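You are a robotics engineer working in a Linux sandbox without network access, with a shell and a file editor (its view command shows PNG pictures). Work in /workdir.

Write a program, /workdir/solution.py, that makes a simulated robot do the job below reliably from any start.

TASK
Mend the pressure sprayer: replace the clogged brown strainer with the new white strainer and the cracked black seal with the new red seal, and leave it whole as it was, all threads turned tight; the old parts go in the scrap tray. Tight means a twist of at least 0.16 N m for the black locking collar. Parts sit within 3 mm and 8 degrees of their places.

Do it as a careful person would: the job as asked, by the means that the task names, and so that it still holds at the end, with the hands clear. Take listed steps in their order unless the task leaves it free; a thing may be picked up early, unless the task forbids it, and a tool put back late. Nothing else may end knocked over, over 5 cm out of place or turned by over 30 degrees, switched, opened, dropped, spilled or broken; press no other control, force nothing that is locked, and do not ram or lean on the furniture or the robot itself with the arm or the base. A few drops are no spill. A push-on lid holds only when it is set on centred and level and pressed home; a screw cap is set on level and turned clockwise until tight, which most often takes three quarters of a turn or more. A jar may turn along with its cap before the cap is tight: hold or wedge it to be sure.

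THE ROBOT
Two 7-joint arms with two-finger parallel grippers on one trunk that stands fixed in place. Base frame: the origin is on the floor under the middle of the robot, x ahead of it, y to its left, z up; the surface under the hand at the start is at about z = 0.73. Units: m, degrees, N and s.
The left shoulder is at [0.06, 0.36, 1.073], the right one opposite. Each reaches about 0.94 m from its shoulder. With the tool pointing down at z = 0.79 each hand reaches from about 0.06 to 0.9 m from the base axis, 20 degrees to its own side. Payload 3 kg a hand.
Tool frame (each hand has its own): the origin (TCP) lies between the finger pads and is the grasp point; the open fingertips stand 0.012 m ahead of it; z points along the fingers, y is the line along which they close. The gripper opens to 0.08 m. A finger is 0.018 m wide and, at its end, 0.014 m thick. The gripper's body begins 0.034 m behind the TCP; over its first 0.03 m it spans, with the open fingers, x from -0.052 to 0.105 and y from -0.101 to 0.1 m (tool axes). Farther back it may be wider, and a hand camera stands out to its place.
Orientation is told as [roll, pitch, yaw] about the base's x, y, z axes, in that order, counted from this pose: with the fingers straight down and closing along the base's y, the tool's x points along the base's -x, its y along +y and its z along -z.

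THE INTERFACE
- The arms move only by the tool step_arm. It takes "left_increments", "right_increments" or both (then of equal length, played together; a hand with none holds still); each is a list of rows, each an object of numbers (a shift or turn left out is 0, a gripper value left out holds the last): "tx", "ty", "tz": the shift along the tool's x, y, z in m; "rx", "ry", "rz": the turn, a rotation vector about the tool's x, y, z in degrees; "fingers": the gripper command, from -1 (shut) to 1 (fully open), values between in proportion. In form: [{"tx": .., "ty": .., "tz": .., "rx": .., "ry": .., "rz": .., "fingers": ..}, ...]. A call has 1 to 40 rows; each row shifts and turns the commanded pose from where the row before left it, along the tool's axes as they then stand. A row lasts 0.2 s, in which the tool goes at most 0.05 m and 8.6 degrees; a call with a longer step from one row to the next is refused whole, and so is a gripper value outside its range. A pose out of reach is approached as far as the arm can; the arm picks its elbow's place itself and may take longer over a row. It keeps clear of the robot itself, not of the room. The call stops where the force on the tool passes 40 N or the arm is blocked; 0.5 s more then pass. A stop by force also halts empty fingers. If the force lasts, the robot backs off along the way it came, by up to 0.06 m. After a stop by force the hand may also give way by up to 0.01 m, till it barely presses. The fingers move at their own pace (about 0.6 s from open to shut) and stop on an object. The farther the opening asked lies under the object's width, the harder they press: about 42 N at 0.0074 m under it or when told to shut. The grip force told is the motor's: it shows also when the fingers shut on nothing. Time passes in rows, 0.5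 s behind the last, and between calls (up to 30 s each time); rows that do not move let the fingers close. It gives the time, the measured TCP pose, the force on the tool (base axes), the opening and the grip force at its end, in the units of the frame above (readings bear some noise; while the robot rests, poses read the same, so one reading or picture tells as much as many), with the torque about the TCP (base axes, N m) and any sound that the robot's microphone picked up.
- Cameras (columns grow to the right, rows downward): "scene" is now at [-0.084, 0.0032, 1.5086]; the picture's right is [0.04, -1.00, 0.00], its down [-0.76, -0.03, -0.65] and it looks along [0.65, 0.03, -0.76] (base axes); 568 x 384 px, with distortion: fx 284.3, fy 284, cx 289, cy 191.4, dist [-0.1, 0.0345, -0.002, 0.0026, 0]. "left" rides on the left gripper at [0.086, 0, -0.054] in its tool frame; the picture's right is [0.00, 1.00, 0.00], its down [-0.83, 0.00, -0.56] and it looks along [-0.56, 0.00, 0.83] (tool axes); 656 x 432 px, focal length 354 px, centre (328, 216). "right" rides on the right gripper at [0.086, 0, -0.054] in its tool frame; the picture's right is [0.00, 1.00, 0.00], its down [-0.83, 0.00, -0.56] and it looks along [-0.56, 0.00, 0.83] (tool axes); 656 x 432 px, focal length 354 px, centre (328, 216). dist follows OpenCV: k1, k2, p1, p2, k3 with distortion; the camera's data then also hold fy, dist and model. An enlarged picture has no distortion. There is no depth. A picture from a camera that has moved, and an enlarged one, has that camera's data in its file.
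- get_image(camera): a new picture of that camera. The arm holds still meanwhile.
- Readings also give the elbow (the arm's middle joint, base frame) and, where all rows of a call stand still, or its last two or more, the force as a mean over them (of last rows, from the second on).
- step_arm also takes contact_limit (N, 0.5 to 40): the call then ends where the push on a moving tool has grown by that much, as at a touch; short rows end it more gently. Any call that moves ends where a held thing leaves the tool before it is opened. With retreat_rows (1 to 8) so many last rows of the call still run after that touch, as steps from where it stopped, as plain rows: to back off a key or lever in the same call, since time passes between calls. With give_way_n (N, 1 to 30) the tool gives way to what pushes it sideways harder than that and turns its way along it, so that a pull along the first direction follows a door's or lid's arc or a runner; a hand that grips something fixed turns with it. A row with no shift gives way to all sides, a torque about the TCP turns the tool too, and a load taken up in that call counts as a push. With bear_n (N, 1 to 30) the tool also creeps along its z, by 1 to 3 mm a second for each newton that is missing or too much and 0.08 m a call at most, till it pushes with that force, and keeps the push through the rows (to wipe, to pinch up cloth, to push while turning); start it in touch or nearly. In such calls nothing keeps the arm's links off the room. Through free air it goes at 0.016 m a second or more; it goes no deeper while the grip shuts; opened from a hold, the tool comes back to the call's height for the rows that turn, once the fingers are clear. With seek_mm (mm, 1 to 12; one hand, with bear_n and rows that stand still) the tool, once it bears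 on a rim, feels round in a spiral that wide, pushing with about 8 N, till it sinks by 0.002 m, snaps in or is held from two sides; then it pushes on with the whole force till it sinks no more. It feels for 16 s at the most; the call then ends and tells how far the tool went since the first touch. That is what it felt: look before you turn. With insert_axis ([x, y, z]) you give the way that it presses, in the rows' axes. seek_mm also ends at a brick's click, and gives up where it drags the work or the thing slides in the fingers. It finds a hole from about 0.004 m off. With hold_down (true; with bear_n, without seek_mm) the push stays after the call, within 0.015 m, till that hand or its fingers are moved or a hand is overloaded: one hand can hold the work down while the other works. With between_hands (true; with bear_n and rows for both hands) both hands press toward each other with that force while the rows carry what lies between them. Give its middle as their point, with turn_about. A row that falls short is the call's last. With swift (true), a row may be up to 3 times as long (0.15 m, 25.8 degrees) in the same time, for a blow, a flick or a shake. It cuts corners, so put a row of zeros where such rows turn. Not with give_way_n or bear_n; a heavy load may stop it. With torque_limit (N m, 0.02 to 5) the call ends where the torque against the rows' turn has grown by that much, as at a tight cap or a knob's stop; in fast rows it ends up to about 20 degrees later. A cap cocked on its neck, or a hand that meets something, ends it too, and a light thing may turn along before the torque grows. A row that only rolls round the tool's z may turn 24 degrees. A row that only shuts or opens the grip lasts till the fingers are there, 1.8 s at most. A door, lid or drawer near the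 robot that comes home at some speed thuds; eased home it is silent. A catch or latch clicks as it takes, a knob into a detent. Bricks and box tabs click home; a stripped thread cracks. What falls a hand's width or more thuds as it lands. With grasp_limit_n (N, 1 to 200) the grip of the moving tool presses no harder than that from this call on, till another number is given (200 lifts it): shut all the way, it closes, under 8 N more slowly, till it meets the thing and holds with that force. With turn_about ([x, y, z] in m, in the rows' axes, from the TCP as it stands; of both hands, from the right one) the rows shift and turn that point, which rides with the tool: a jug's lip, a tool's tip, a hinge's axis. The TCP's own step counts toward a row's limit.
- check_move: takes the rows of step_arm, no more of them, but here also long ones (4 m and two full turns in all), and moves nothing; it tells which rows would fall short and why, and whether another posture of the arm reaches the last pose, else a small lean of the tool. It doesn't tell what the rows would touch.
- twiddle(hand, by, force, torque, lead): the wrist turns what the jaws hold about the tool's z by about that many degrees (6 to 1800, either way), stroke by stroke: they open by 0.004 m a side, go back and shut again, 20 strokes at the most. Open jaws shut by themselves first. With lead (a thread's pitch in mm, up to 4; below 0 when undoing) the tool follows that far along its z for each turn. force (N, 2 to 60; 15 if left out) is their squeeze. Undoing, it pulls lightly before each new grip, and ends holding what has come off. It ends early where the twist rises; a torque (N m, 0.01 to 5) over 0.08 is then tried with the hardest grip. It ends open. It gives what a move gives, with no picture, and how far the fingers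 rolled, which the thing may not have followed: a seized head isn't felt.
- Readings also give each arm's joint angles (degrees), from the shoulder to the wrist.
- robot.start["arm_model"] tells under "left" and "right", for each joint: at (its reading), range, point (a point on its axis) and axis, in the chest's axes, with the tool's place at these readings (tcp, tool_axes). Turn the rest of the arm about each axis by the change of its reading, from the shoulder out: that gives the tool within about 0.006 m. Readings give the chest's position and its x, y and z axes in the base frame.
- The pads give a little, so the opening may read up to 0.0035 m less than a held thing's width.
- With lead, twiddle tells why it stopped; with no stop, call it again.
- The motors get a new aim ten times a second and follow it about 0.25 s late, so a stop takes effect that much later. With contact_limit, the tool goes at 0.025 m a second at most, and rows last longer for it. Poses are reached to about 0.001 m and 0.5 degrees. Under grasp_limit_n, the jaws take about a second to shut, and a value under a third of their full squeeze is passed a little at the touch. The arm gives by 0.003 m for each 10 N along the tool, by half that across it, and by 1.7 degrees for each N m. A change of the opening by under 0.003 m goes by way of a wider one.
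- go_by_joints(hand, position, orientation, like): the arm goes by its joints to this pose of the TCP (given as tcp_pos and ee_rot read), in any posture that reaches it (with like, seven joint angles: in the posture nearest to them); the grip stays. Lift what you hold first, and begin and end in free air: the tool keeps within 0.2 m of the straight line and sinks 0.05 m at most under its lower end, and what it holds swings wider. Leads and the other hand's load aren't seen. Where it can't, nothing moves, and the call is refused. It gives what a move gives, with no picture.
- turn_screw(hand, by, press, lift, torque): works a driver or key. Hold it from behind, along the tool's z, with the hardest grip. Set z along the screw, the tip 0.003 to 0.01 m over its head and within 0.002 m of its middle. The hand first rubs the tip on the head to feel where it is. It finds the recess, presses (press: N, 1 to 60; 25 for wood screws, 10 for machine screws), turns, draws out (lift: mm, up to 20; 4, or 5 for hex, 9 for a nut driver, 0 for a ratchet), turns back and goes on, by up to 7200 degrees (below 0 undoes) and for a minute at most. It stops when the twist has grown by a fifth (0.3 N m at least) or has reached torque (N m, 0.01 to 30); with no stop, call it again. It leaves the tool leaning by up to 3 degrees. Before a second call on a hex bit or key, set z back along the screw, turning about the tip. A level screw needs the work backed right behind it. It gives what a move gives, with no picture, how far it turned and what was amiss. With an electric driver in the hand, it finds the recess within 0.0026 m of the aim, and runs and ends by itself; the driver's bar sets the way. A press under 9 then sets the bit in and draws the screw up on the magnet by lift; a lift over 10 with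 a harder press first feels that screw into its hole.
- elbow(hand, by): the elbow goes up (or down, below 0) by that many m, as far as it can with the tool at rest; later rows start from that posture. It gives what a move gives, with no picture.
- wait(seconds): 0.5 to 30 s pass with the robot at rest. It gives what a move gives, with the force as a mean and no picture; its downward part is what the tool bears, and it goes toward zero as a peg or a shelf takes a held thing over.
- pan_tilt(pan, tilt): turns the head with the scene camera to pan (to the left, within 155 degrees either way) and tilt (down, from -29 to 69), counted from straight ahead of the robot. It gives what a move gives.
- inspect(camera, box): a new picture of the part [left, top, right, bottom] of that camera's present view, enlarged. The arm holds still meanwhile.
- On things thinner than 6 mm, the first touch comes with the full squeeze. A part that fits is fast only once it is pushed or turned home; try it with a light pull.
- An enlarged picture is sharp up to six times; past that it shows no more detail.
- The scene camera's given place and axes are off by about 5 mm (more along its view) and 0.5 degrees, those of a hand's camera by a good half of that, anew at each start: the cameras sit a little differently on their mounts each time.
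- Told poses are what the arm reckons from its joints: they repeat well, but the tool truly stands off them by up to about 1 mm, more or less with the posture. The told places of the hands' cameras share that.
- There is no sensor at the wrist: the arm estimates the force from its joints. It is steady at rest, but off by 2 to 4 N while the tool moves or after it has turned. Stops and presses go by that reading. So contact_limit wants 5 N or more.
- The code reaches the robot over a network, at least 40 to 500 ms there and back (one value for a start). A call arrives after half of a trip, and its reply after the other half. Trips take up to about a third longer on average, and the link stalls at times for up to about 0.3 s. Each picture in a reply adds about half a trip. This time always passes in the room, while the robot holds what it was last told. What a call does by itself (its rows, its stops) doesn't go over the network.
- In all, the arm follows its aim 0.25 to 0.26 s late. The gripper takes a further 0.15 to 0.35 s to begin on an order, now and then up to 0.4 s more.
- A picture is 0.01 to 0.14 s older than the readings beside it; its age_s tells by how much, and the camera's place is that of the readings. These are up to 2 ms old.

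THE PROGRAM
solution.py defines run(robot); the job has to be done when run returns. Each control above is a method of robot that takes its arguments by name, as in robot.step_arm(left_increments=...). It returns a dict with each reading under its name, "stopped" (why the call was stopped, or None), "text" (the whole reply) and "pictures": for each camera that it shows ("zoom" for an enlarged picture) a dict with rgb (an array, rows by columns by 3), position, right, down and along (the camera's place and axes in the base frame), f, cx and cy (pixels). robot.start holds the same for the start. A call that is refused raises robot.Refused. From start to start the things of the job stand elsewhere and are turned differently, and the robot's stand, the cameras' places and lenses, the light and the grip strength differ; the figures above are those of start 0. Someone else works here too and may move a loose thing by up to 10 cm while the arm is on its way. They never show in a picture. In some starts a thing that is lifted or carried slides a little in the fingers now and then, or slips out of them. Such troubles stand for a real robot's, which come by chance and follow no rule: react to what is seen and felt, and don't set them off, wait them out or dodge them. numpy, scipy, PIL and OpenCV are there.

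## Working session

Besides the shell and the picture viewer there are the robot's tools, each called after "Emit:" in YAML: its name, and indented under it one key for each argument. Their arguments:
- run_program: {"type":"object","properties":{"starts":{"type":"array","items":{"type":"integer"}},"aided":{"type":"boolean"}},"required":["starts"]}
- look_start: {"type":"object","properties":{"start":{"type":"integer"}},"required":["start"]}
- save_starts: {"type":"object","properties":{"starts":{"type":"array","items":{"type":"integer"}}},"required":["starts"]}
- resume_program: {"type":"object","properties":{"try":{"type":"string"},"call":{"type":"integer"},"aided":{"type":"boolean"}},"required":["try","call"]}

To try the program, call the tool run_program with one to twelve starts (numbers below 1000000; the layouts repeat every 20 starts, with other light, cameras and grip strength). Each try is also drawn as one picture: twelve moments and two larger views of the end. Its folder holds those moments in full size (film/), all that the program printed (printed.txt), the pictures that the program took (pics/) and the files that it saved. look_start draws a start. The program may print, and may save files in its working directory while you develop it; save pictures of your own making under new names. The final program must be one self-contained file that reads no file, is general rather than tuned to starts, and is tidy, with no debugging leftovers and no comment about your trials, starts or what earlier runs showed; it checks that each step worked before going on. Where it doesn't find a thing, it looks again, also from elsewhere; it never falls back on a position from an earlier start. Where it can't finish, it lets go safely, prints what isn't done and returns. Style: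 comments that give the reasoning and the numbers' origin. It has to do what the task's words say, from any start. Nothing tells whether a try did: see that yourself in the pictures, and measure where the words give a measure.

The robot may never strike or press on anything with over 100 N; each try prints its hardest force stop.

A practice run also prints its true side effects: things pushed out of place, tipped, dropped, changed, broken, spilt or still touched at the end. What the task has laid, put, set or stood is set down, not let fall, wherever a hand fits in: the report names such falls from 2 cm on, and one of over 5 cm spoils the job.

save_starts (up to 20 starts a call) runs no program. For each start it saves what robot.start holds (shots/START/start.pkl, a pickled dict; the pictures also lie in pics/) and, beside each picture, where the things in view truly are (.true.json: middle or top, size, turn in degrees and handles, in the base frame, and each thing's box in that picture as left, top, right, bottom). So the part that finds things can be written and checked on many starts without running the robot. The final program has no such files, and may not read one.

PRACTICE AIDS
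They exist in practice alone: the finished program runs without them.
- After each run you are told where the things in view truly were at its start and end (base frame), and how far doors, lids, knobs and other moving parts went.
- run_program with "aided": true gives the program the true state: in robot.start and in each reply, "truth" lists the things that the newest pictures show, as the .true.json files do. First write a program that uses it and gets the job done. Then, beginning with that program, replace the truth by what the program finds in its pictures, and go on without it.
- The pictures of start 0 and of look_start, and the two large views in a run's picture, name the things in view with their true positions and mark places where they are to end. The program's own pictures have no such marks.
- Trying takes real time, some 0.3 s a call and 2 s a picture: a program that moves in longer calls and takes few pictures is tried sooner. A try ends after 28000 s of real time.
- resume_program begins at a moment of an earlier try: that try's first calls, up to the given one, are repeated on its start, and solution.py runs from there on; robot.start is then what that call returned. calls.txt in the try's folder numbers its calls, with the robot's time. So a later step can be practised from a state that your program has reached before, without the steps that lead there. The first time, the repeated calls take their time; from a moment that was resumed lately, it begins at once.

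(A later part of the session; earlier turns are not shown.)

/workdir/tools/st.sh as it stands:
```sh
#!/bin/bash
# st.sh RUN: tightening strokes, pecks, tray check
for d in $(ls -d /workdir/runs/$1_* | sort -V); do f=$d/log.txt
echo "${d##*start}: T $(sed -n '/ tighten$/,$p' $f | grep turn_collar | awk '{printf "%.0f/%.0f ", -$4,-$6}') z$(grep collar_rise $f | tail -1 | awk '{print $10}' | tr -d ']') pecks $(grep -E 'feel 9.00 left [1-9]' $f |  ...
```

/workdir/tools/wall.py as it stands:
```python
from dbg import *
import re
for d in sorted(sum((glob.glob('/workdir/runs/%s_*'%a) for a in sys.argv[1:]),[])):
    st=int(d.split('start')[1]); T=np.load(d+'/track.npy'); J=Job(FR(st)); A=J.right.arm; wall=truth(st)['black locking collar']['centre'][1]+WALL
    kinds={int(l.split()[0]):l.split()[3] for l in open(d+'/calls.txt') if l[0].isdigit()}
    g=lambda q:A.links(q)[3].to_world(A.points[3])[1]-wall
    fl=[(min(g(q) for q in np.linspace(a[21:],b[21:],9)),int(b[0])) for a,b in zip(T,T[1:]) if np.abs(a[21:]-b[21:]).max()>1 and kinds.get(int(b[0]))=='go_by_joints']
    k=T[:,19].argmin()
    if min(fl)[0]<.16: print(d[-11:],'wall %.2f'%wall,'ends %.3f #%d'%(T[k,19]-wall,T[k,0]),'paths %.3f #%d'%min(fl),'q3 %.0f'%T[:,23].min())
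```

Emit:
run_program:
  starts: [163,165,166,167,168,169,170,171,172,173,174,175]

```text
start 163: the program ran to its end; ended at 631 s after 432 calls; force stops 0; side effects: none; picture: runs/034_start163/film.png
truly, at the start (base frame, m): new white strainer middle [0.548, -0.106, 0.78], turned -74.0 degrees; new red seal middle [0.643, -0.042, 0.744], turned 76.0 degrees; yellow-handled air pump middle [0.505, 0.14, 0.917], turned -90.0 degrees; black locking collar middle [0.505, 0.14, 0.922], turned -90.0 degrees; scrap tray top [0.433, -0.065, 0.742], turned -90.0 degrees; white spray button middle [0.612, -0.255, 0.839], slid to -0.0 (shut 0.0, open 0.005); white spray head middle [0.612, -0.255, 0.807], turned 70.0 degrees; pink spray button middle [0.682, -0.282, 0.837], slid to -0.0 (shut 0.0, open 0.005); pink spray head middle [0.682, -0.282, 0.805], turned -140.0 degrees; white-topped spray bottle middle [0.612, -0.255, 0.777], turned 70.0 degrees; pressure sprayer tank middle [0.505, 0.147, 0.826], turned -90.0 degrees; dip tube of the white head middle [0.612, -0.251, 0.756], turned to -0.1 degrees (shut -32.0, open 32.0); purple spray button middle [0.739, -0.273, 0.837], slid to -0.0 (shut 0.0, open 0.005); scrap tray middle [0.433, -0.065, 0.753], turned -90.0 degrees; purple spray head middle [0.739, -0.273, 0.805], turned -30.0 degrees; pink-topped spray bottle middle [0.682, -0.282, 0.776], turned -140.0 degrees
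truly, at the end (base frame, m): new red seal middle [0.506, 0.139, 0.926], turned 161.0 degrees; yellow-handled air pump middle [0.505, 0.139, 0.917], turned -11.0 degrees; black locking collar middle [0.505, 0.14, 0.922], turned -3.0 degrees; clogged brown strainer middle [0.432, -0.016, 0.784], turned -149.0 degrees; cracked black seal middle [0.433, -0.074, 0.748], turned 151.0 degrees; scrap tray top [0.433, -0.065, 0.742], turned -90.0 degrees; white spray button middle [0.612, -0.255, 0.839], slid to -0.0 (shut 0.0, open 0.005)
truly, parts that move: white spray button slides from 0 (shut) to 5 (open) mm: -0 at the start, -0 to -0 on the way, -0 at the end; pink spray button slides from 0 (shut) to 5 (open) mm: -0 at the start, -0 to -0 on the way, -0 at the end; dip tube of the white head turns from -32 (shut) to 32 (open) degrees: -0.1 at the start, -0.1 to -0.1 on the way, -0.1 at the end; purple spray button slides from 0 (shut) to 5 (open) mm: -0 at the start, -0 to -0 on the way, -0 at the end; dip tube of the pink head turns from -32 (shut) to 32 (open) degrees: -0.1 at the start, -0.1 to -0.1 on the way, -0.1 at the end; blue spray button slides from 0 (shut) to 5 (open) mm: -0 at the start, -0 to -0 on the way, -0 at the end; green spray button slides from 0 (shut) to 5 (open) mm: -0 at the start, -0 to -0 on the way, -0 at the end; flip lid of the solution bottle turns from 0 (shut) to 150 (open) degrees: -0 at the start, -0 to -0 on the way, -0 at the end
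The sprayer is mended and the old parts are in the scrap tray.

start 165: the program ran to its end; ended at 596 s after 430 calls; force stops 0; side effects: none; picture: runs/034_start165/film.png
truly, at the start (base frame, m): new white strainer middle [0.511, -0.173, 0.78], turned -143.0 degrees; new red seal middle [0.587, -0.031, 0.744], turned 75.0 degrees; yellow-handled air pump middle [0.455, 0.04, 0.917], turned -90.0 degrees; black locking collar middle [0.455, 0.04, 0.922], turned -90.0 degrees; scrap tray top [0.383, -0.165, 0.742], turned -90.0 degrees; white spray button middle [0.562, -0.355, 0.839], slid to -0.0 (shut 0.0, open 0.005); blue spray button middle [0.57, 0.45, 0.837], slid to -0.0 (shut 0.0, open 0.005); white spray head middle [0.562, -0.355, 0.807], turned 70.0 degrees; blue spray head middle [0.57, 0.45, 0.805], turned 0.0 degrees; pink spray button middle [0.632, -0.382, 0.837], slid to -0.0 (shut 0.0, open 0.005); pressure sprayer tank middle [0.455, 0.047, 0.826], turned -90.0 degrees; green spray button middle [0.68, 0.47, 0.839], slid to -0.0 (shut 0.0, open 0.005); pink spray head middle [0.632, -0.382, 0.805], turned -140.0 degrees; purple spray button middle [0.689, -0.373, 0.837], slid to -0.0 (shut 0.0, open 0.005); green spray head middle [0.68, 0.47, 0.807], turned -120.0 degrees; purple spray head middle [0.689, -0.373, 0.805], turned -30.0 degrees
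truly, at the end (base frame, m): new red seal middle [0.455, 0.039, 0.926], turned 112.0 degrees; yellow-handled air pump middle [0.455, 0.039, 0.917], turned -23.0 degrees; black locking collar middle [0.455, 0.04, 0.922], turned -4.0 degrees; clogged brown strainer middle [0.383, -0.116, 0.784], turned -134.0 degrees; cracked black seal middle [0.383, -0.175, 0.748], turned 159.0 degrees; scrap tray top [0.383, -0.165, 0.742], turned -90.0 degrees; white spray button middle [0.562, -0.355, 0.839], slid to -0.0 (shut 0.0, open 0.005); white spray head middle [0.562, -0.355, 0.807], turned 70.0 degrees; blue spray button middle [0.57, 0.45, 0.837], slid to -0.0 (shut 0.0, open 0.005); blue spray head middle [0.57, 0.45, 0.805], turned 0.0 degrees; white suction hose middle [0.378, 0.415, 0.734]; pink spray button middle [0.632, -0.382, 0.837], slid to -0.0 (shut 0.0, open 0.005); white suction hose middle [0.378, 0.493, 0.734]
truly, parts that move: white spray button slides from 0 (shut) to 5 (open) mm: -0 at the start, -0 to -0 on the way, -0 at the end; blue spray button slides from 0 (shut) to 5 (open) mm: -0 at the start, -0 to -0 on the way, -0 at the end; pink spray button slides from 0 (shut) to 5 (open) mm: -0 at the start, -0 to -0 on the way, -0 at the end; green spray button slides from 0 (shut) to 5 (open) mm: -0 at the start, -0 to -0 on the way, -0 at the end; purple spray button slides from 0 (shut) to 5 (open) mm: -0 at the start, -0 to -0 on the way, -0 at the end; flip lid of the solution bottle turns from 0 (shut) to 150 (open) degrees: -0 at the start, -0 to -0 on the way, -0 at the end; dip tube of the white head turns from -32 (shut) to 32 (open) degrees: -0.1 at the start, -0.1 to -0.1 on the way, -0.1 at the end; dip tube of the purple head turns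 from -32 (shut) to 32 (open) degrees: -0.1 at the start, -0.1 to -0.1 on the way, -0.1 at the end
The sprayer is mended and the old parts are in the scrap tray.

start 166: the program ran to its end; ended at 766 s after 427 calls; force stops 0; side effects: none; picture: runs/034_start166/film.png
truly, at the start (base frame, m): new white strainer middle [0.742, -0.137, 0.78], turned -13.0 degrees; new red seal middle [0.643, -0.169, 0.744], turned -141.0 degrees; yellow-handled air pump middle [0.605, 0.14, 0.917], turned -90.0 degrees; black locking collar middle [0.605, 0.14, 0.922], turned -90.0 degrees; scrap tray top [0.533, -0.065, 0.742], turned -90.0 degrees; pressure sprayer tank middle [0.605, 0.147, 0.826], turned -90.0 degrees; blue spray button middle [0.72, 0.55, 0.837], slid to -0.0 (shut 0.0, open 0.005); white spray button middle [0.712, -0.255, 0.839], slid to -0.0 (shut 0.0, open 0.005); blue spray head middle [0.72, 0.55, 0.805], turned 0.0 degrees; white spray head middle [0.712, -0.255, 0.807], turned 70.0 degrees; sprayer repair board middle [0.595, 0.14, 0.756], turned -90.0 degrees; orange hose coupling middle [0.648, 0.495, 0.737], turned -90.0 degrees
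truly, at the end (base frame, m): new white strainer middle [0.605, 0.14, 0.881], turned -22.0 degrees; yellow-handled air pump middle [0.604, 0.14, 0.917], turned -5.0 degrees; black locking collar middle [0.605, 0.14, 0.922], turned 0.0 degrees; clogged brown strainer middle [0.533, -0.016, 0.784], turned -148.0 degrees; cracked black seal middle [0.533, -0.075, 0.748], turned -88.0 degrees; scrap tray top [0.533, -0.065, 0.742], turned -90.0 degrees
truly, parts that move: blue spray button slides from 0 (shut) to 5 (open) mm: -0 at the start, -0 to -0 on the way, -0 at the end; white spray button slides from 0 (shut) to 5 (open) mm: -0 at the start, -0 to -0 on the way, -0 at the end; pink spray button slides from 0 (shut) to 5 (open) mm: -0 at the start, -0 to -0 on the way, -0 at the end; green spray button slides from 0 (shut) to 5 (open) mm: -0 at the start, -0 to -0 on the way, -0 at the end; purple spray button slides from 0 (shut) to 5 (open) mm: -0 at the start, -0 to -0 on the way, -0 at the end; dip tube of the white head turns from -32 (shut) to 32 (open) degrees: -0.1 at the start, -0.1 to -0.1 on the way, -0.1 at the end; flip lid of the solution bottle turns from 0 (shut) to 150 (open) degrees: -0 at the start, -0 to -0 on the way, -0 at the end; dip tube of the pink head turns from -32 (shut) to 32 (open) degrees: -0.1 at the start, -0.1 to -0.1 on the way, -0.1 at the end
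The sprayer is mended and the old parts are in the scrap tray.

start 167: the program ran to its end; ended at 667 s after 442 calls; force stops 0; side effects: none; picture: runs/034_start167/film.png
truly, at the start (base frame, m): new white strainer middle [0.708, -0.218, 0.751], turned -145.0 degrees; new red seal middle [0.604, -0.132, 0.744], turned 47.0 degrees; yellow-handled air pump middle [0.555, 0.14, 0.917], turned -90.0 degrees; black locking collar middle [0.555, 0.14, 0.922], turned -90.0 degrees; scrap tray top [0.483, -0.065, 0.742], turned -90.0 degrees; white spray button middle [0.662, -0.255, 0.839], slid to -0.0 (shut 0.0, open 0.005); white spray head middle [0.662, -0.255, 0.807], turned 69.0 degrees; pink spray button middle [0.734, -0.286, 0.837], slid to -0.0 (shut 0.0, open 0.005); pink spray head middle [0.734, -0.286, 0.805], turned -144.0 degrees; white-topped spray bottle middle [0.662, -0.255, 0.777], turned 69.0 degrees; dip tube of the white head middle [0.662, -0.251, 0.756], turned to -0.1 degrees (shut -32.0, open 32.0); purple spray button middle [0.789, -0.273, 0.837], slid to -0.0 (shut 0.0, open 0.005); pressure sprayer tank middle [0.555, 0.147, 0.826], turned -90.0 degrees; scrap tray middle [0.483, -0.065, 0.753], turned -90.0 degrees; purple spray head middle [0.789, -0.273, 0.805], turned -30.0 degrees; pink-topped spray bottle middle [0.734, -0.286, 0.776], turned -144.0 degrees
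truly, at the end (base frame, m): new white strainer middle [0.555, 0.14, 0.881], turned -67.0 degrees; new red seal middle [0.556, 0.14, 0.926], turned 59.0 degrees; yellow-handled air pump middle [0.556, 0.14, 0.917], turned -13.0 degrees; black locking collar middle [0.555, 0.14, 0.922], turned 5.0 degrees; clogged brown strainer middle [0.484, -0.014, 0.784], turned -148.0 degrees; cracked black seal middle [0.483, -0.074, 0.748], turned -88.0 degrees; scrap tray top [0.483, -0.065, 0.742], turned -90.0 degrees
truly, parts that move: white spray button slides from 0 (shut) to 5 (open) mm: -0 at the start, -0 to -0 on the way, -0 at the end; pink spray button slides from 0 (shut) to 5 (open) mm: -0 at the start, -0 to -0 on the way, -0 at the end; dip tube of the white head turns from -32 (shut) to 32 (open) degrees: -0.1 at the start, -0.1 to -0.1 on the way, -0.1 at the end; purple spray button slides from 0 (shut) to 5 (open) mm: -0 at the start, -0 to -0 on the way, -0 at the end; flip lid of the solution bottle turns from 0 (shut) to 150 (open) degrees: -0 at the start, -0 to -0 on the way, -0 at the end; blue spray button slides from 0 (shut) to 5 (open) mm: -0 at the start, -0 to -0 on the way, -0 at the end; green spray button slides from 0 (shut) to 5 (open) mm: -0 at the start, -0 to -0 on the way, -0 at the end; dip tube of the pink head turns from -32 (shut) to 32 (open) degrees: -0 at the start, -0 to -0 on the way, -0 at the end
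The sprayer is mended and the old parts are in the scrap tray.

start 168: the program ran to its end; ended at 722 s after 437 calls; force stops 0; side effects: none; picture: runs/034_start168/film.png
truly, at the start (base frame, m): new white strainer middle [0.603, 0.116, 0.78], turned 10.0 degrees; new red seal middle [0.566, -0.079, 0.744], turned -77.0 degrees; yellow-handled air pump middle [0.505, 0.14, 0.917], turned -90.0 degrees; black locking collar middle [0.505, 0.14, 0.922], turned -90.0 degrees; scrap tray top [0.433, -0.065, 0.742], turned -90.0 degrees; white spray button middle [0.612, -0.255, 0.839], slid to -0.0 (shut 0.0, open 0.005); pink spray button middle [0.682, -0.282, 0.837], slid to -0.0 (shut 0.0, open 0.005); white spray head middle [0.612, -0.255, 0.807], turned 70.0 degrees; purple spray button middle [0.739, -0.273, 0.837], slid to -0.0 (shut 0.0, open 0.005); flip lid of the solution bottle middle [0.844, -0.289, 0.893], turned to -0.0 degrees (shut 0.0, open 150.0); teal cap middle [0.844, -0.289, 0.883], turned 160.0 degrees; pink spray head middle [0.682, -0.282, 0.805], turned -140.0 degrees; pressure sprayer tank middle [0.505, 0.147, 0.826], turned -90.0 degrees; purple spray head middle [0.739, -0.273, 0.805], turned -30.0 degrees; blue spray button middle [0.62, 0.55, 0.837], slid to -0.0 (shut 0.0, open 0.005); blue spray head middle [0.62, 0.55, 0.805], turned 0.0 degrees
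truly, at the end (base frame, m): new white strainer middle [0.505, 0.14, 0.881], turned 158.0 degrees; yellow-handled air pump middle [0.504, 0.14, 0.917], turned -21.0 degrees; black locking collar middle [0.505, 0.14, 0.922], turned 7.0 degrees; clogged brown strainer middle [0.414, -0.024, 0.784], turned -148.0 degrees; cracked black seal middle [0.433, -0.075, 0.748], turned 152.0 degrees; scrap tray top [0.433, -0.065, 0.742], turned -90.0 degrees; white spray button middle [0.612, -0.255, 0.839], slid to -0.0 (shut 0.0, open 0.005)
truly, parts that move: white spray button slides from 0 (shut) to 5 (open) mm: -0 at the start, -0 to -0 on the way, -0 at the end; pink spray button slides from 0 (shut) to 5 (open) mm: -0 at the start, -0 to -0 on the way, -0 at the end; purple spray button slides from 0 (shut) to 5 (open) mm: -0 at the start, -0 to -0 on the way, -0 at the end; flip lid of the solution bottle turns from 0 (shut) to 150 (open) degrees: -0 at the start, -0 to -0 on the way, -0 at the end; blue spray button slides from 0 (shut) to 5 (open) mm: -0 at the start, -0 to -0 on the way, -0 at the end; dip tube of the white head turns from -32 (shut) to 32 (open) degrees: -0.1 at the start, -0.1 to -0.1 on the way, -0.1 at the end; green spray button slides from 0 (shut) to 5 (open) mm: -0 at the start, -0 to -0 on the way, -0 at the end; dip tube of the pink head turns from -32 (shut) to 32 (open) degrees: -0.1 at the start, -0.1 to -0.1 on the way, -0.1 at the end
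The sprayer is mended and the old parts are in the scrap tray.

start 169: the program ran to its end; ended at 698 s after 422 calls; force stops 0; side effects: none; picture: runs/034_start169/film.png
truly, at the start (base frame, m): new white strainer middle [0.639, 0.065, 0.78], turned -146.0 degrees; new red seal middle [0.545, -0.164, 0.744], turned 38.0 degrees; yellow-handled air pump middle [0.505, 0.14, 0.917], turned -90.0 degrees; black locking collar middle [0.505, 0.14, 0.922], turned -90.0 degrees; scrap tray top [0.433, -0.065, 0.742], turned -90.0 degrees; white spray button middle [0.612, -0.255, 0.839], slid to -0.0 (shut 0.0, open 0.005); white spray head middle [0.612, -0.255, 0.807], turned 70.0 degrees; pressure sprayer tank middle [0.505, 0.147, 0.826], turned -90.0 degrees; pink spray button middle [0.682, -0.282, 0.837], slid to -0.0 (shut 0.0, open 0.005); pink spray head middle [0.682, -0.282, 0.805], turned -140.0 degrees; purple spray button middle [0.739, -0.273, 0.837], slid to -0.0 (shut 0.0, open 0.005); white-topped spray bottle middle [0.612, -0.255, 0.777], turned 70.0 degrees; blue spray button middle [0.62, 0.55, 0.837], slid to -0.0 (shut 0.0, open 0.005); dip tube of the white head middle [0.612, -0.251, 0.756], turned to -0.1 degrees (shut -32.0, open 32.0); purple spray head middle [0.739, -0.273, 0.805], turned -30.0 degrees; blue spray head middle [0.62, 0.55, 0.805], turned 0.0 degrees
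truly, at the end (base frame, m): new white strainer middle [0.506, 0.139, 0.881], turned -103.0 degrees; yellow-handled air pump middle [0.506, 0.14, 0.917], turned -8.0 degrees; black locking collar middle [0.505, 0.14, 0.922], turned 10.0 degrees; clogged brown strainer middle [0.433, -0.017, 0.784], turned -148.0 degrees; cracked black seal middle [0.434, -0.074, 0.748], turned 153.0 degrees; scrap tray top [0.433, -0.065, 0.742], turned -90.0 degrees; white spray button middle [0.612, -0.255, 0.839], slid to -0.0 (shut 0.0, open 0.005)
truly, parts that move: white spray button slides from 0 (shut) to 5 (open) mm: -0 at the start, -0 to -0 on the way, -0 at the end; pink spray button slides from 0 (shut) to 5 (open) mm: -0 at the start, -0 to -0 on the way, -0 at the end; purple spray button slides from 0 (shut) to 5 (open) mm: -0 at the start, -0 to -0 on the way, -0 at the end; blue spray button slides from 0 (shut) to 5 (open) mm: -0 at the start, -0 to -0 on the way, -0 at the end; dip tube of the white head turns from -32 (shut) to 32 (open) degrees: -0.1 at the start, -0.1 to -0.1 on the way, -0.1 at the end; flip lid of the solution bottle turns from 0 (shut) to 150 (open) degrees: -0 at the start, -0 to -0 on the way, -0 at the end; green spray button slides from 0 (shut) to 5 (open) mm: -0 at the start, -0 to -0 on the way, -0 at the end; dip tube of the pink head turns from -32 (shut) to 32 (open) degrees: -0.1 at the start, -0.1 to -0.1 on the way, -0.1 at the end
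Setback: the collar slipped out of the fingers.
The sprayer is mended and the old parts are in the scrap tray.

start 170: the program ran to its end; ended at 661 s after 426 calls; force stops 0; side effects: none; picture: runs/034_start170/film.png
truly, at the start (base frame, m): new white strainer middle [0.565, -0.008, 0.78], turned 178.0 degrees; new red seal middle [0.548, -0.157, 0.744], turned -39.0 degrees; yellow-handled air pump middle [0.455, 0.14, 0.917], turned -90.0 degrees; black locking collar middle [0.455, 0.14, 0.922], turned -90.0 degrees; scrap tray top [0.383, -0.065, 0.742], turned -90.0 degrees; white spray button middle [0.562, -0.255, 0.839], slid to -0.0 (shut 0.0, open 0.005); pink spray button middle [0.632, -0.282, 0.837], slid to -0.0 (shut 0.0, open 0.005); white spray head middle [0.562, -0.255, 0.807], turned 70.0 degrees; purple spray button middle [0.689, -0.273, 0.837], slid to -0.0 (shut 0.0, open 0.005); pink spray head middle [0.632, -0.282, 0.805], turned -140.0 degrees; purple spray head middle [0.689, -0.273, 0.805], turned -30.0 degrees; flip lid of the solution bottle middle [0.794, -0.289, 0.893], turned to -0.0 degrees (shut 0.0, open 150.0); teal cap middle [0.794, -0.289, 0.883], turned 160.0 degrees; white-topped spray bottle middle [0.562, -0.255, 0.777], turned 70.0 degrees; pink-topped spray bottle middle [0.632, -0.282, 0.776], turned -140.0 degrees; purple-topped spray bottle middle [0.689, -0.273, 0.776], turned -30.0 degrees
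truly, at the end (base frame, m): new white strainer middle [0.455, 0.139, 0.881], turned 132.0 degrees; new red seal middle [0.455, 0.139, 0.926], turned -54.0 degrees; yellow-handled air pump middle [0.455, 0.139, 0.917], turned -10.0 degrees; black locking collar middle [0.455, 0.14, 0.922], turned -11.0 degrees; clogged brown strainer middle [0.363, -0.025, 0.784], turned -148.0 degrees; cracked black seal middle [0.382, -0.076, 0.748], turned 151.0 degrees; scrap tray top [0.383, -0.065, 0.742], turned -90.0 degrees; white spray button middle [0.562, -0.255, 0.839], slid to -0.0 (shut 0.0, open 0.005); white spray head middle [0.562, -0.255, 0.807], turned 70.0 degrees; pressure sprayer tank middle [0.455, 0.147, 0.826], turned -89.0 degrees; blue spray button middle [0.57, 0.55, 0.837], slid to -0.0 (shut 0.0, open 0.005)
truly, parts that move: white spray button slides from 0 (shut) to 5 (open) mm: -0 at the start, -0 to -0 on the way, -0 at the end; pink spray button slides from 0 (shut) to 5 (open) mm: -0 at the start, -0 to -0 on the way, -0 at the end; purple spray button slides from 0 (shut) to 5 (open) mm: -0 at the start, -0 to -0 on the way, -0 at the end; flip lid of the solution bottle turns from 0 (shut) to 150 (open) degrees: -0 at the start, -0 to -0 on the way, -0 at the end; blue spray button slides from 0 (shut) to 5 (open) mm: -0 at the start, -0 to -0 on the way, -0 at the end; green spray button slides from 0 (shut) to 5 (open) mm: -0 at the start, -0 to -0 on the way, -0 at the end; dip tube of the white head turns from -32 (shut) to 32 (open) degrees: -0.1 at the start, -0.1 to -0.1 on the way, -0.1 at the end; dip tube of the purple head turns from -32 (shut) to 32 (open) degrees: -0.1 at the start, -0.1 to -0.1 on the way, -0.1 at the end
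The sprayer is mended and the old parts are in the scrap tray.

start 171: the program ran to its end; ended at 696 s after 468 calls; force stops 0; side effects: none; picture: runs/034_start171/film.png
truly, at the start (base frame, m): new white strainer middle [0.536, 0.019, 0.78], turned -8.0 degrees; new red seal middle [0.502, 0.146, 0.744], turned 136.0 degrees; yellow-handled air pump middle [0.405, 0.14, 0.917], turned -90.0 degrees; black locking collar middle [0.405, 0.14, 0.922], turned -90.0 degrees; scrap tray top [0.333, -0.065, 0.742], turned -90.0 degrees; flip lid of the solution bottle middle [0.744, -0.289, 0.893], turned to -0.0 degrees (shut 0.0, open 150.0); teal cap middle [0.744, -0.289, 0.883], turned 160.0 degrees; purple spray button middle [0.639, -0.273, 0.837], slid to -0.0 (shut 0.0, open 0.005); pink spray button middle [0.582, -0.282, 0.837], slid to -0.0 (shut 0.0, open 0.005); purple spray head middle [0.639, -0.273, 0.805], turned -30.0 degrees; pressure sprayer tank middle [0.405, 0.147, 0.826], turned -90.0 degrees; blue spray button middle [0.52, 0.55, 0.837], slid to -0.0 (shut 0.0, open 0.005); pink spray head middle [0.582, -0.282, 0.805], turned -140.0 degrees; white spray head middle [0.512, -0.255, 0.807], turned 70.0 degrees; blue spray head middle [0.52, 0.55, 0.805], turned 0.0 degrees; pressure sprayer leaflet middle [0.712, 0.008, 0.863], turned -88.0 degrees
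truly, at the end (base frame, m): new white strainer middle [0.405, 0.14, 0.881], turned 38.0 degrees; new red seal middle [0.405, 0.14, 0.926], turned -95.0 degrees; yellow-handled air pump middle [0.404, 0.14, 0.917], turned -7.0 degrees; black locking collar middle [0.405, 0.14, 0.922], turned 79.0 degrees; clogged brown strainer middle [0.332, -0.018, 0.784], turned -134.0 degrees; cracked black seal middle [0.332, -0.074, 0.748], turned 151.0 degrees; scrap tray top [0.333, -0.065, 0.742], turned -90.0 degrees; white spray button middle [0.512, -0.255, 0.839], slid to -0.0 (shut 0.0, open 0.005); white spray head middle [0.512, -0.255, 0.807], turned 70.0 degrees; blue spray button middle [0.52, 0.55, 0.837], slid to -0.0 (shut 0.0, open 0.005); pink spray button middle [0.582, -0.282, 0.837], slid to -0.0 (shut 0.0, open 0.005); pressure sprayer tank middle [0.405, 0.147, 0.826], turned -89.0 degrees; blue spray head middle [0.52, 0.55, 0.805], turned 0.0 degrees; pink spray head middle [0.582, -0.282, 0.805], turned -140.0 degrees
truly, parts that move: flip lid of the solution bottle turns from 0 (shut) to 150 (open) degrees: -0 at the start, -0 to -0 on the way, -0 at the end; purple spray button slides from 0 (shut) to 5 (open) mm: -0 at the start, -0 to -0 on the way, -0 at the end; pink spray button slides from 0 (shut) to 5 (open) mm: -0 at the start, -0 to -0 on the way, -0 at the end; blue spray button slides from 0 (shut) to 5 (open) mm: -0 at the start, -0 to -0 on the way, -0 at the end; white spray button slides from 0 (shut) to 5 (open) mm: -0 at the start, -0 to -0 on the way, -0 at the end; green spray button slides from 0 (shut) to 5 (open) mm: -0 at the start, -0 to -0 on the way, -0 at the end; dip tube of the white head turns from -32 (shut) to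 32 (open) degrees: -0.1 at the start, -0.1 to -0.1 on the way, -0.1 at the end; dip tube of the green head turns from -32 (shut) to 32 (open) degrees: -0.1 at the start, -0.1 to -0.1 on the way, -0.1 at the end
Setback: the collar is no longer where it was.
The sprayer is mended and the old parts are in the scrap tray.

start 172: the program ran to its end; ended at 662 s after 429 calls; force stops 0; side effects: none; picture: runs/034_start172/film.png
truly, at the start (base frame, m): new white strainer middle [0.481, -0.246, 0.772], turned -103.0 degrees; new red seal middle [0.619, 0.003, 0.744], turned 125.0 degrees; yellow-handled air pump middle [0.505, 0.09, 0.917], turned -90.0 degrees; black locking collar middle [0.505, 0.09, 0.922], turned -90.0 degrees; scrap tray top [0.433, -0.115, 0.742], turned -90.0 degrees; white spray button middle [0.613, -0.305, 0.839], slid to -0.0 (shut 0.0, open 0.005); white spray head middle [0.613, -0.305, 0.807], turned 70.0 degrees; pink spray button middle [0.682, -0.331, 0.837], slid to -0.0 (shut 0.0, open 0.005); pink spray head middle [0.682, -0.331, 0.805], turned -140.0 degrees; white-topped spray bottle middle [0.613, -0.305, 0.777], turned 70.0 degrees; scrap tray middle [0.433, -0.115, 0.753], turned -90.0 degrees; dip tube of the white head middle [0.612, -0.301, 0.756], turned to -0.1 degrees (shut -32.0, open 32.0); purple spray button middle [0.739, -0.323, 0.837], slid to -0.0 (shut 0.0, open 0.005); pressure sprayer tank middle [0.505, 0.097, 0.826], turned -90.0 degrees; purple spray head middle [0.739, -0.323, 0.805], turned -30.0 degrees; pink-topped spray bottle middle [0.682, -0.331, 0.776], turned -140.0 degrees
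truly, at the end (base frame, m): new red seal middle [0.505, 0.089, 0.926], turned 159.0 degrees; yellow-handled air pump middle [0.505, 0.089, 0.917], turned -11.0 degrees; black locking collar middle [0.505, 0.09, 0.922], turned 5.0 degrees; clogged brown strainer middle [0.413, -0.075, 0.784], turned -147.0 degrees; cracked black seal middle [0.433, -0.124, 0.748], turned -87.0 degrees; scrap tray top [0.433, -0.115, 0.742], turned -90.0 degrees; white spray button middle [0.613, -0.305, 0.839], slid to -0.0 (shut 0.0, open 0.005); white spray head middle [0.613, -0.305, 0.807], turned 70.0 degrees
truly, parts that move: white spray button slides from 0 (shut) to 5 (open) mm: -0 at the start, -0 to -0 on the way, -0 at the end; pink spray button slides from 0 (shut) to 5 (open) mm: -0 at the start, -0 to -0 on the way, -0 at the end; dip tube of the white head turns from -32 (shut) to 32 (open) degrees: -0.1 at the start, -0.1 to -0.1 on the way, -0.1 at the end; purple spray button slides from 0 (shut) to 5 (open) mm: -0 at the start, -0 to -0 on the way, -0 at the end; blue spray button slides from 0 (shut) to 5 (open) mm: -0 at the start, -0 to -0 on the way, -0 at the end; green spray button slides from 0 (shut) to 5 (open) mm: -0 at the start, -0 to -0 on the way, -0 at the end; dip tube of the pink head turns from -32 (shut) to 32 (open) degrees: -0.1 at the start, -0.1 to -0.1 on the way, -0.1 at the end; flip lid of the solution bottle turns from 0 (shut) to 150 (open) degrees: -0 at the start, -0 to -0 on the way, -0 at the end
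The sprayer is mended and the old parts are in the scrap tray.

start 173: the program ran to its end; ended at 686 s after 498 calls; force stops 0; side effects: none; picture: runs/034_start173/film.png
truly, at the start (base frame, m): new white strainer middle [0.739, 0.009, 0.78], turned -47.0 degrees; new red seal middle [0.732, 0.089, 0.744], turned 128.0 degrees; yellow-handled air pump middle [0.605, 0.14, 0.917], turned -90.0 degrees; black locking collar middle [0.605, 0.14, 0.922], turned -90.0 degrees; scrap tray top [0.533, -0.065, 0.742], turned -90.0 degrees; white spray button middle [0.712, -0.255, 0.839], slid to -0.0 (shut 0.0, open 0.005); white spray head middle [0.712, -0.255, 0.807], turned 70.0 degrees; pink spray button middle [0.782, -0.282, 0.837], slid to -0.0 (shut 0.0, open 0.005); pink spray head middle [0.782, -0.282, 0.805], turned -140.0 degrees; pressure sprayer tank middle [0.605, 0.147, 0.826], turned -90.0 degrees; purple spray button middle [0.839, -0.273, 0.837], slid to -0.0 (shut 0.0, open 0.005); purple spray head middle [0.839, -0.273, 0.805], turned -30.0 degrees; white-topped spray bottle middle [0.712, -0.255, 0.777], turned 70.0 degrees; flip lid of the solution bottle middle [0.944, -0.289, 0.893], turned to -0.0 degrees (shut 0.0, open 150.0); dip tube of the white head middle [0.712, -0.251, 0.756], turned to -0.1 degrees (shut -32.0, open 32.0); teal cap middle [0.944, -0.289, 0.883], turned 160.0 degrees
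truly, at the end (base frame, m): new white strainer middle [0.606, 0.139, 0.881], turned 3.0 degrees; yellow-handled air pump middle [0.606, 0.139, 0.917], turned -26.0 degrees; black locking collar middle [0.605, 0.14, 0.922], turned -8.0 degrees; clogged brown strainer middle [0.534, -0.015, 0.784], turned -148.0 degrees; cracked black seal middle [0.532, -0.075, 0.748], turned -88.0 degrees; scrap tray top [0.533, -0.065, 0.742], turned -90.0 degrees
truly, parts that move: white spray button slides from 0 (shut) to 5 (open) mm: -0 at the start, -0 to -0 on the way, -0 at the end; pink spray button slides from 0 (shut) to 5 (open) mm: -0 at the start, -0 to -0 on the way, -0 at the end; purple spray button slides from 0 (shut) to 5 (open) mm: -0 at the start, -0 to -0 on the way, -0 at the end; flip lid of the solution bottle turns from 0 (shut) to 150 (open) degrees: -0 at the start, -0 to -0 on the way, -0 at the end; dip tube of the white head turns from -32 (shut) to 32 (open) degrees: -0.1 at the start, -0.1 to -0.1 on the way, -0.1 at the end; blue spray button slides from 0 (shut) to 5 (open) mm: -0 at the start, -0 to -0 on the way, -0 at the end; green spray button slides from 0 (shut) to 5 (open) mm: -0 at the start, -0 to -0 on the way, -0 at the end
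Setback: the new seal slipped out of the fingers.
The sprayer is mended and the old parts are in the scrap tray.

start 174: the program ran to its end; ended at 660 s after 440 calls; force stops 0; side effects: none; picture: runs/034_start174/film.png
truly, at the start (base frame, m): new white strainer middle [0.534, -0.012, 0.78], turned -70.0 degrees; new red seal middle [0.443, -0.111, 0.744], turned 65.0 degrees; yellow-handled air pump middle [0.405, 0.09, 0.917], turned -90.0 degrees; black locking collar middle [0.405, 0.09, 0.922], turned -90.0 degrees; scrap tray top [0.333, -0.115, 0.742], turned -90.0 degrees; flip lid of the solution bottle middle [0.744, -0.339, 0.893], turned to -0.0 degrees (shut 0.0, open 150.0); teal cap middle [0.744, -0.339, 0.883], turned 160.0 degrees; purple spray button middle [0.639, -0.323, 0.837], slid to -0.0 (shut 0.0, open 0.005); pink spray button middle [0.582, -0.332, 0.837], slid to -0.0 (shut 0.0, open 0.005); purple spray head middle [0.639, -0.323, 0.805], turned -30.0 degrees; white spray button middle [0.512, -0.305, 0.839], slid to -0.0 (shut 0.0, open 0.005); pink spray head middle [0.582, -0.332, 0.805], turned -140.0 degrees; white spray head middle [0.512, -0.305, 0.807], turned 70.0 degrees; pressure sprayer leaflet middle [0.701, 0.004, 0.863], turned -88.0 degrees; solution bottle middle [0.744, -0.339, 0.808], turned 160.0 degrees; purple-topped spray bottle middle [0.639, -0.323, 0.776], turned -30.0 degrees
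truly, at the end (base frame, m): yellow-handled air pump middle [0.405, 0.089, 0.917], turned -16.0 degrees; black locking collar middle [0.405, 0.09, 0.922], turned 1.0 degrees; clogged brown strainer middle [0.333, -0.066, 0.784], turned -134.0 degrees; cracked black seal middle [0.332, -0.125, 0.748], turned -74.0 degrees; scrap tray top [0.333, -0.115, 0.742], turned -90.0 degrees; white spray button middle [0.512, -0.305, 0.839], slid to -0.0 (shut 0.0, open 0.005); white spray head middle [0.512, -0.305, 0.807], turned 70.0 degrees; blue spray button middle [0.52, 0.5, 0.837], slid to -0.0 (shut 0.0, open 0.005); blue spray head middle [0.52, 0.5, 0.805], turned 0.0 degrees; pink spray button middle [0.582, -0.332, 0.837], slid to -0.0 (shut 0.0, open 0.005); pink spray head middle [0.582, -0.332, 0.805], turned -140.0 degrees; white-topped spray bottle middle [0.512, -0.305, 0.777], turned 70.0 degrees; white suction hose middle [0.328, 0.465, 0.734]; orange hose coupling middle [0.448, 0.445, 0.737], turned -90.0 degrees
truly, parts that move: flip lid of the solution bottle turns from 0 (shut) to 150 (open) degrees: -0 at the start, -0 to -0 on the way, -0 at the end; purple spray button slides from 0 (shut) to 5 (open) mm: -0 at the start, -0 to -0 on the way, -0 at the end; pink spray button slides from 0 (shut) to 5 (open) mm: -0 at the start, -0 to -0 on the way, -0 at the end; white spray button slides from 0 (shut) to 5 (open) mm: -0 at the start, -0 to -0 on the way, -0 at the end; blue spray button slides from 0 (shut) to 5 (open) mm: -0 at the start, -0 to -0 on the way, -0 at the end; green spray button slides from 0 (shut) to 5 (open) mm: -0 at the start, -0 to -0 on the way, -0 at the end; dip tube of the white head turns from -32 (shut) to 32 (open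) degrees: -0.1 at the start, -0.1 to -0.1 on the way, -0.1 at the end; dip tube of the purple head turns from -32 (shut) to 32 (open) degrees: -0.1 at the start, -0.1 to -0.1 on the way, -0.1 at the end
The sprayer is mended and the old parts are in the scrap tray.

start 175: the program ran to its end; ended at 671 s after 450 calls; force stops 0; side effects: none; picture: runs/034_start175/film.png
truly, at the start (base frame, m): new white strainer middle [0.644, -0.267, 0.751], turned 5.0 degrees; new red seal middle [0.736, 0.023, 0.744], turned 157.0 degrees; yellow-handled air pump middle [0.605, 0.09, 0.917], turned -90.0 degrees; black locking collar middle [0.605, 0.09, 0.922], turned -90.0 degrees; scrap tray top [0.533, -0.115, 0.742], turned -90.0 degrees; pressure sprayer tank middle [0.605, 0.097, 0.826], turned -90.0 degrees; white spray button middle [0.712, -0.305, 0.839], slid to -0.0 (shut 0.0, open 0.005); white spray head middle [0.712, -0.305, 0.807], turned 70.0 degrees; scrap tray middle [0.533, -0.115, 0.753], turned -90.0 degrees; pink spray button middle [0.782, -0.332, 0.837], slid to -0.0 (shut 0.0, open 0.005); sprayer repair board middle [0.595, 0.09, 0.756], turned -90.0 degrees; pink spray head middle [0.782, -0.332, 0.805], turned -140.0 degrees; white-topped spray bottle middle [0.712, -0.305, 0.777], turned 70.0 degrees; blue spray button middle [0.72, 0.5, 0.837], slid to -0.0 (shut 0.0, open 0.005); dip tube of the white head middle [0.712, -0.301, 0.756], turned to -0.1 degrees (shut -32.0, open 32.0); blue spray head middle [0.72, 0.5, 0.805], turned 0.0 degrees
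truly, at the end (base frame, m): new red seal middle [0.605, 0.09, 0.926], turned 105.0 degrees; yellow-handled air pump middle [0.605, 0.09, 0.917], turned -11.0 degrees; black locking collar middle [0.605, 0.09, 0.922], turned -9.0 degrees; clogged brown strainer middle [0.513, -0.074, 0.784], turned -148.0 degrees; cracked black seal middle [0.534, -0.126, 0.748], turned 153.0 degrees; scrap tray top [0.533, -0.115, 0.742], turned -90.0 degrees
truly, parts that move: white spray button slides from 0 (shut) to 5 (open) mm: -0 at the start, -0 to -0 on the way, -0 at the end; pink spray button slides from 0 (shut) to 5 (open) mm: -0 at the start, -0 to -0 on the way, -0 at the end; blue spray button slides from 0 (shut) to 5 (open) mm: -0 at the start, -0 to -0 on the way, -0 at the end; dip tube of the white head turns from -32 (shut) to 32 (open) degrees: -0.1 at the start, -0.1 to -0.1 on the way, -0.1 at the end; purple spray button slides from 0 (shut) to 5 (open) mm: -0 at the start, -0 to -0 on the way, -0 at the end; green spray button slides from 0 (shut) to 5 (open) mm: -0 at the start, -0 to -0 on the way, -0 at the end; dip tube of the pink head turns from -32 (shut) to 32 (open) degrees: -0.1 at the start, -0.1 to -0.1 on the way, -0.1 at the end; flip lid of the solution bottle turns from 0 (shut) to 150 (open) degrees: -0 at the start, -0 to -0 on the way, -0 at the end
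The sprayer is mended and the old parts are in the scrap tray.
```

```bash
cd /workdir; grep -l leant runs/034*/log.txt; ./py tools/wall.py 034 | awk '$5<0.145||$8<0.145'; for d in 032_start143 032_start151 034_start171; do echo == $d; grep -B9 -A9 '!!!' runs/$d/log.txt | cut -c1-150; done; tools/st.sh 034 | grep 171
```

```text
== 032_start143
#326 499s pick_up collar
#326 499s find collar
#330 503s    rec r122 shown collar OK 0.83 sc 0.64 0.41 tint 0.95 [-52.6 236.8 -176.5] tilt 4.97 
#333 507s    rec r124 shown collar OK 0.97 sc 0.72 0.36 tint 0.93 [-47.6 235.0 -179.3] tilt 0.21 
#333 507s    fit r126 look_for COLLAR 0.98 [-49.9 234.4 -175.4] tilt 0.38
#342 517s    fit r127 leaflet_face LEAFLET 0.87 [217.8 -49.0 -184.0] tilt 0.00
#342 517s    choose r128 left cost 0.04 clear 25.18 [-0.4 -0.1 -45.4] [-50.0 234.6 36.1] [28.4 74.8]
#345 526s take left collar
#347 528s    rec r129 take collar NO 0.05 sc 0.06 0.05 tint 0.01 [-40.7 230.9 -179.7] tilt 4.25 
#347 528s !!! Mishap the collar is no longer where it was
#348 529s install collar
#348 529s pick_up collar
#348 529s find collar
#352 534s    rec r131 shown collar NO 0.04 sc 0.05 0.04 tint 0.05 [-76.6 246.1 -176.6] tilt 17.20 
#352 534s    rec r133 shown collar OK 0.91 sc 0.68 0.34 tint 0.98 [-111.4 205.8 -176.1] tilt 0.23 
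#355 538s    rec r135 shown collar OK 0.94 sc 0.71 0.34 tint 0.96 [-109.0 206.6 -179.4] tilt 0.08 
#355 538s    fit r137 look_for COLLAR 0.98 [-111.2 205.6 -175.4] tilt 0.34
#382 573s    fit r138 leaflet_face LEAFLET 0.96 [218.5 -54.2 -183.7] tilt 0.00
#382 573s    choose r139 left cost 0.03 clear 69.81 [-0.3 0.1 -46.4] [-111.1 205.8 36.1] [28.4 74.8]
== 032_start151
#328 473s pick_up collar
#328 473s find collar
#332 478s    rec r122 shown collar OK 0.91 sc 0.69 0.44 tint 0.85 [-14.8 232.2 -176.1] tilt 10.58 
#335 481s    rec r124 shown collar OK 0.88 sc 0.64 0.39 tint 0.74 [-9.5 234.2 -175.5] tilt 0.46 
#335 481s    fit r126 look_for COLLAR 0.93 [-8.6 234.5 -177.1] tilt 0.32
#344 491s    fit r127 leaflet_face LEAFLET 0.97 [212.2 -134.6 -184.0] tilt 0.00
#344 491s    choose r128 left cost 0.03 clear 26.11 [-0.3 -0.1 -44.7] [-8.7 234.7 35.6] [28.4 74.8]
#347 500s take left collar
#349 501s    rec r130 take collar NO 0.20 sc 0.07 0.12 tint 0.15 [4.6 233.1 -132.6] tilt 166.35 
#349 501s !!! Mishap the collar is no longer where it was
#350 502s install collar
#350 502s pick_up collar
#350 502s find collar
#354 507s    rec r131 shown collar NO 0.06 sc 0.06 0.04 tint 0.40 [14.6 225.3 -177.2] tilt 13.03 
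#354 507s    rec r133 shown collar OK 0.76 sc 0.63 0.39 tint 0.96 [-76.7 240.6 -179.2] tilt 1.40 
#357 511s    rec r135 shown collar OK 0.92 sc 0.63 0.38 tint 0.73 [-75.5 239.9 -177.8] tilt 0.29 
#357 511s    fit r137 look_for COLLAR 0.96 [-76.3 239.6 -176.5] tilt 0.19
#384 545s    fit r138 leaflet_face LEAFLET 0.87 [214.1 -135.5 -184.0] tilt 0.00
#384 545s    choose r139 left cost 7.01 clear 37.76 [10.6 17.1 -31.4] [-75.4 239.0 37.9] [28.4 74.8]
== 034_start171
#328 480s pick_up collar
#328 480s find collar
#332 484s    rec r122 shown collar OK 0.84 sc 0.70 0.45 tint 0.76 [-18.1 231.9 -176.2] tilt 9.81 
#335 488s    rec r124 shown collar OK 0.94 sc 0.68 0.36 tint 0.69 [-12.2 233.6 -175.7] tilt 0.31 
#335 488s    fit r126 look_for COLLAR 0.96 [-12.1 233.5 -175.8] tilt 0.48
#344 498s    fit r127 leaflet_face LEAFLET 0.97 [213.6 -135.0 -183.9] tilt 0.00
#344 498s    choose r128 left cost 0.05 clear 35.98 [-0.5 -0.0 -44.0] [-12.1 233.8 35.7] [28.4 74.8]
#347 507s take left collar
#349 508s    rec r130 take collar NO 0.11 sc 0.07 0.09 tint 0.01 [3.4 235.0 -130.6] tilt 163.64 
#349 508s !!! Mishap the collar is no longer where it was
#350 509s install collar
#350 509s pick_up collar
#350 509s find collar
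#354 514s    rec r132 shown collar NO 0.10 sc 0.05 0.05 tint 0.00 [0.4 227.5 -141.2] tilt 168.27 
#354 514s    rec r133 shown collar OK 0.87 sc 0.57 0.21 tint 0.90 [-33.0 139.7 -179.3] tilt 1.05 
#357 518s    rec r135 shown collar OK 0.96 sc 0.70 0.40 tint 0.60 [-32.6 140.9 -178.4] tilt 0.16 
#357 518s    fit r137 look_for COLLAR 0.96 [-33.5 140.6 -176.6] tilt 0.23
#384 555s    fit r138 leaflet_face LEAFLET 0.92 [214.4 -135.0 -183.7] tilt 0.00
#384 555s    choose r139 left cost 7.01 clear 10.81 [-19.0 6.6 -109.8] [-33.3 141.6 38.0] [28.4 74.8]
171: T 270/270 270/270 270/270 45/45 45/44 45/4  z-10.7 pecks 0 tray 0.88 0.86  mouth 0.65 0.71  grip 0.78
```

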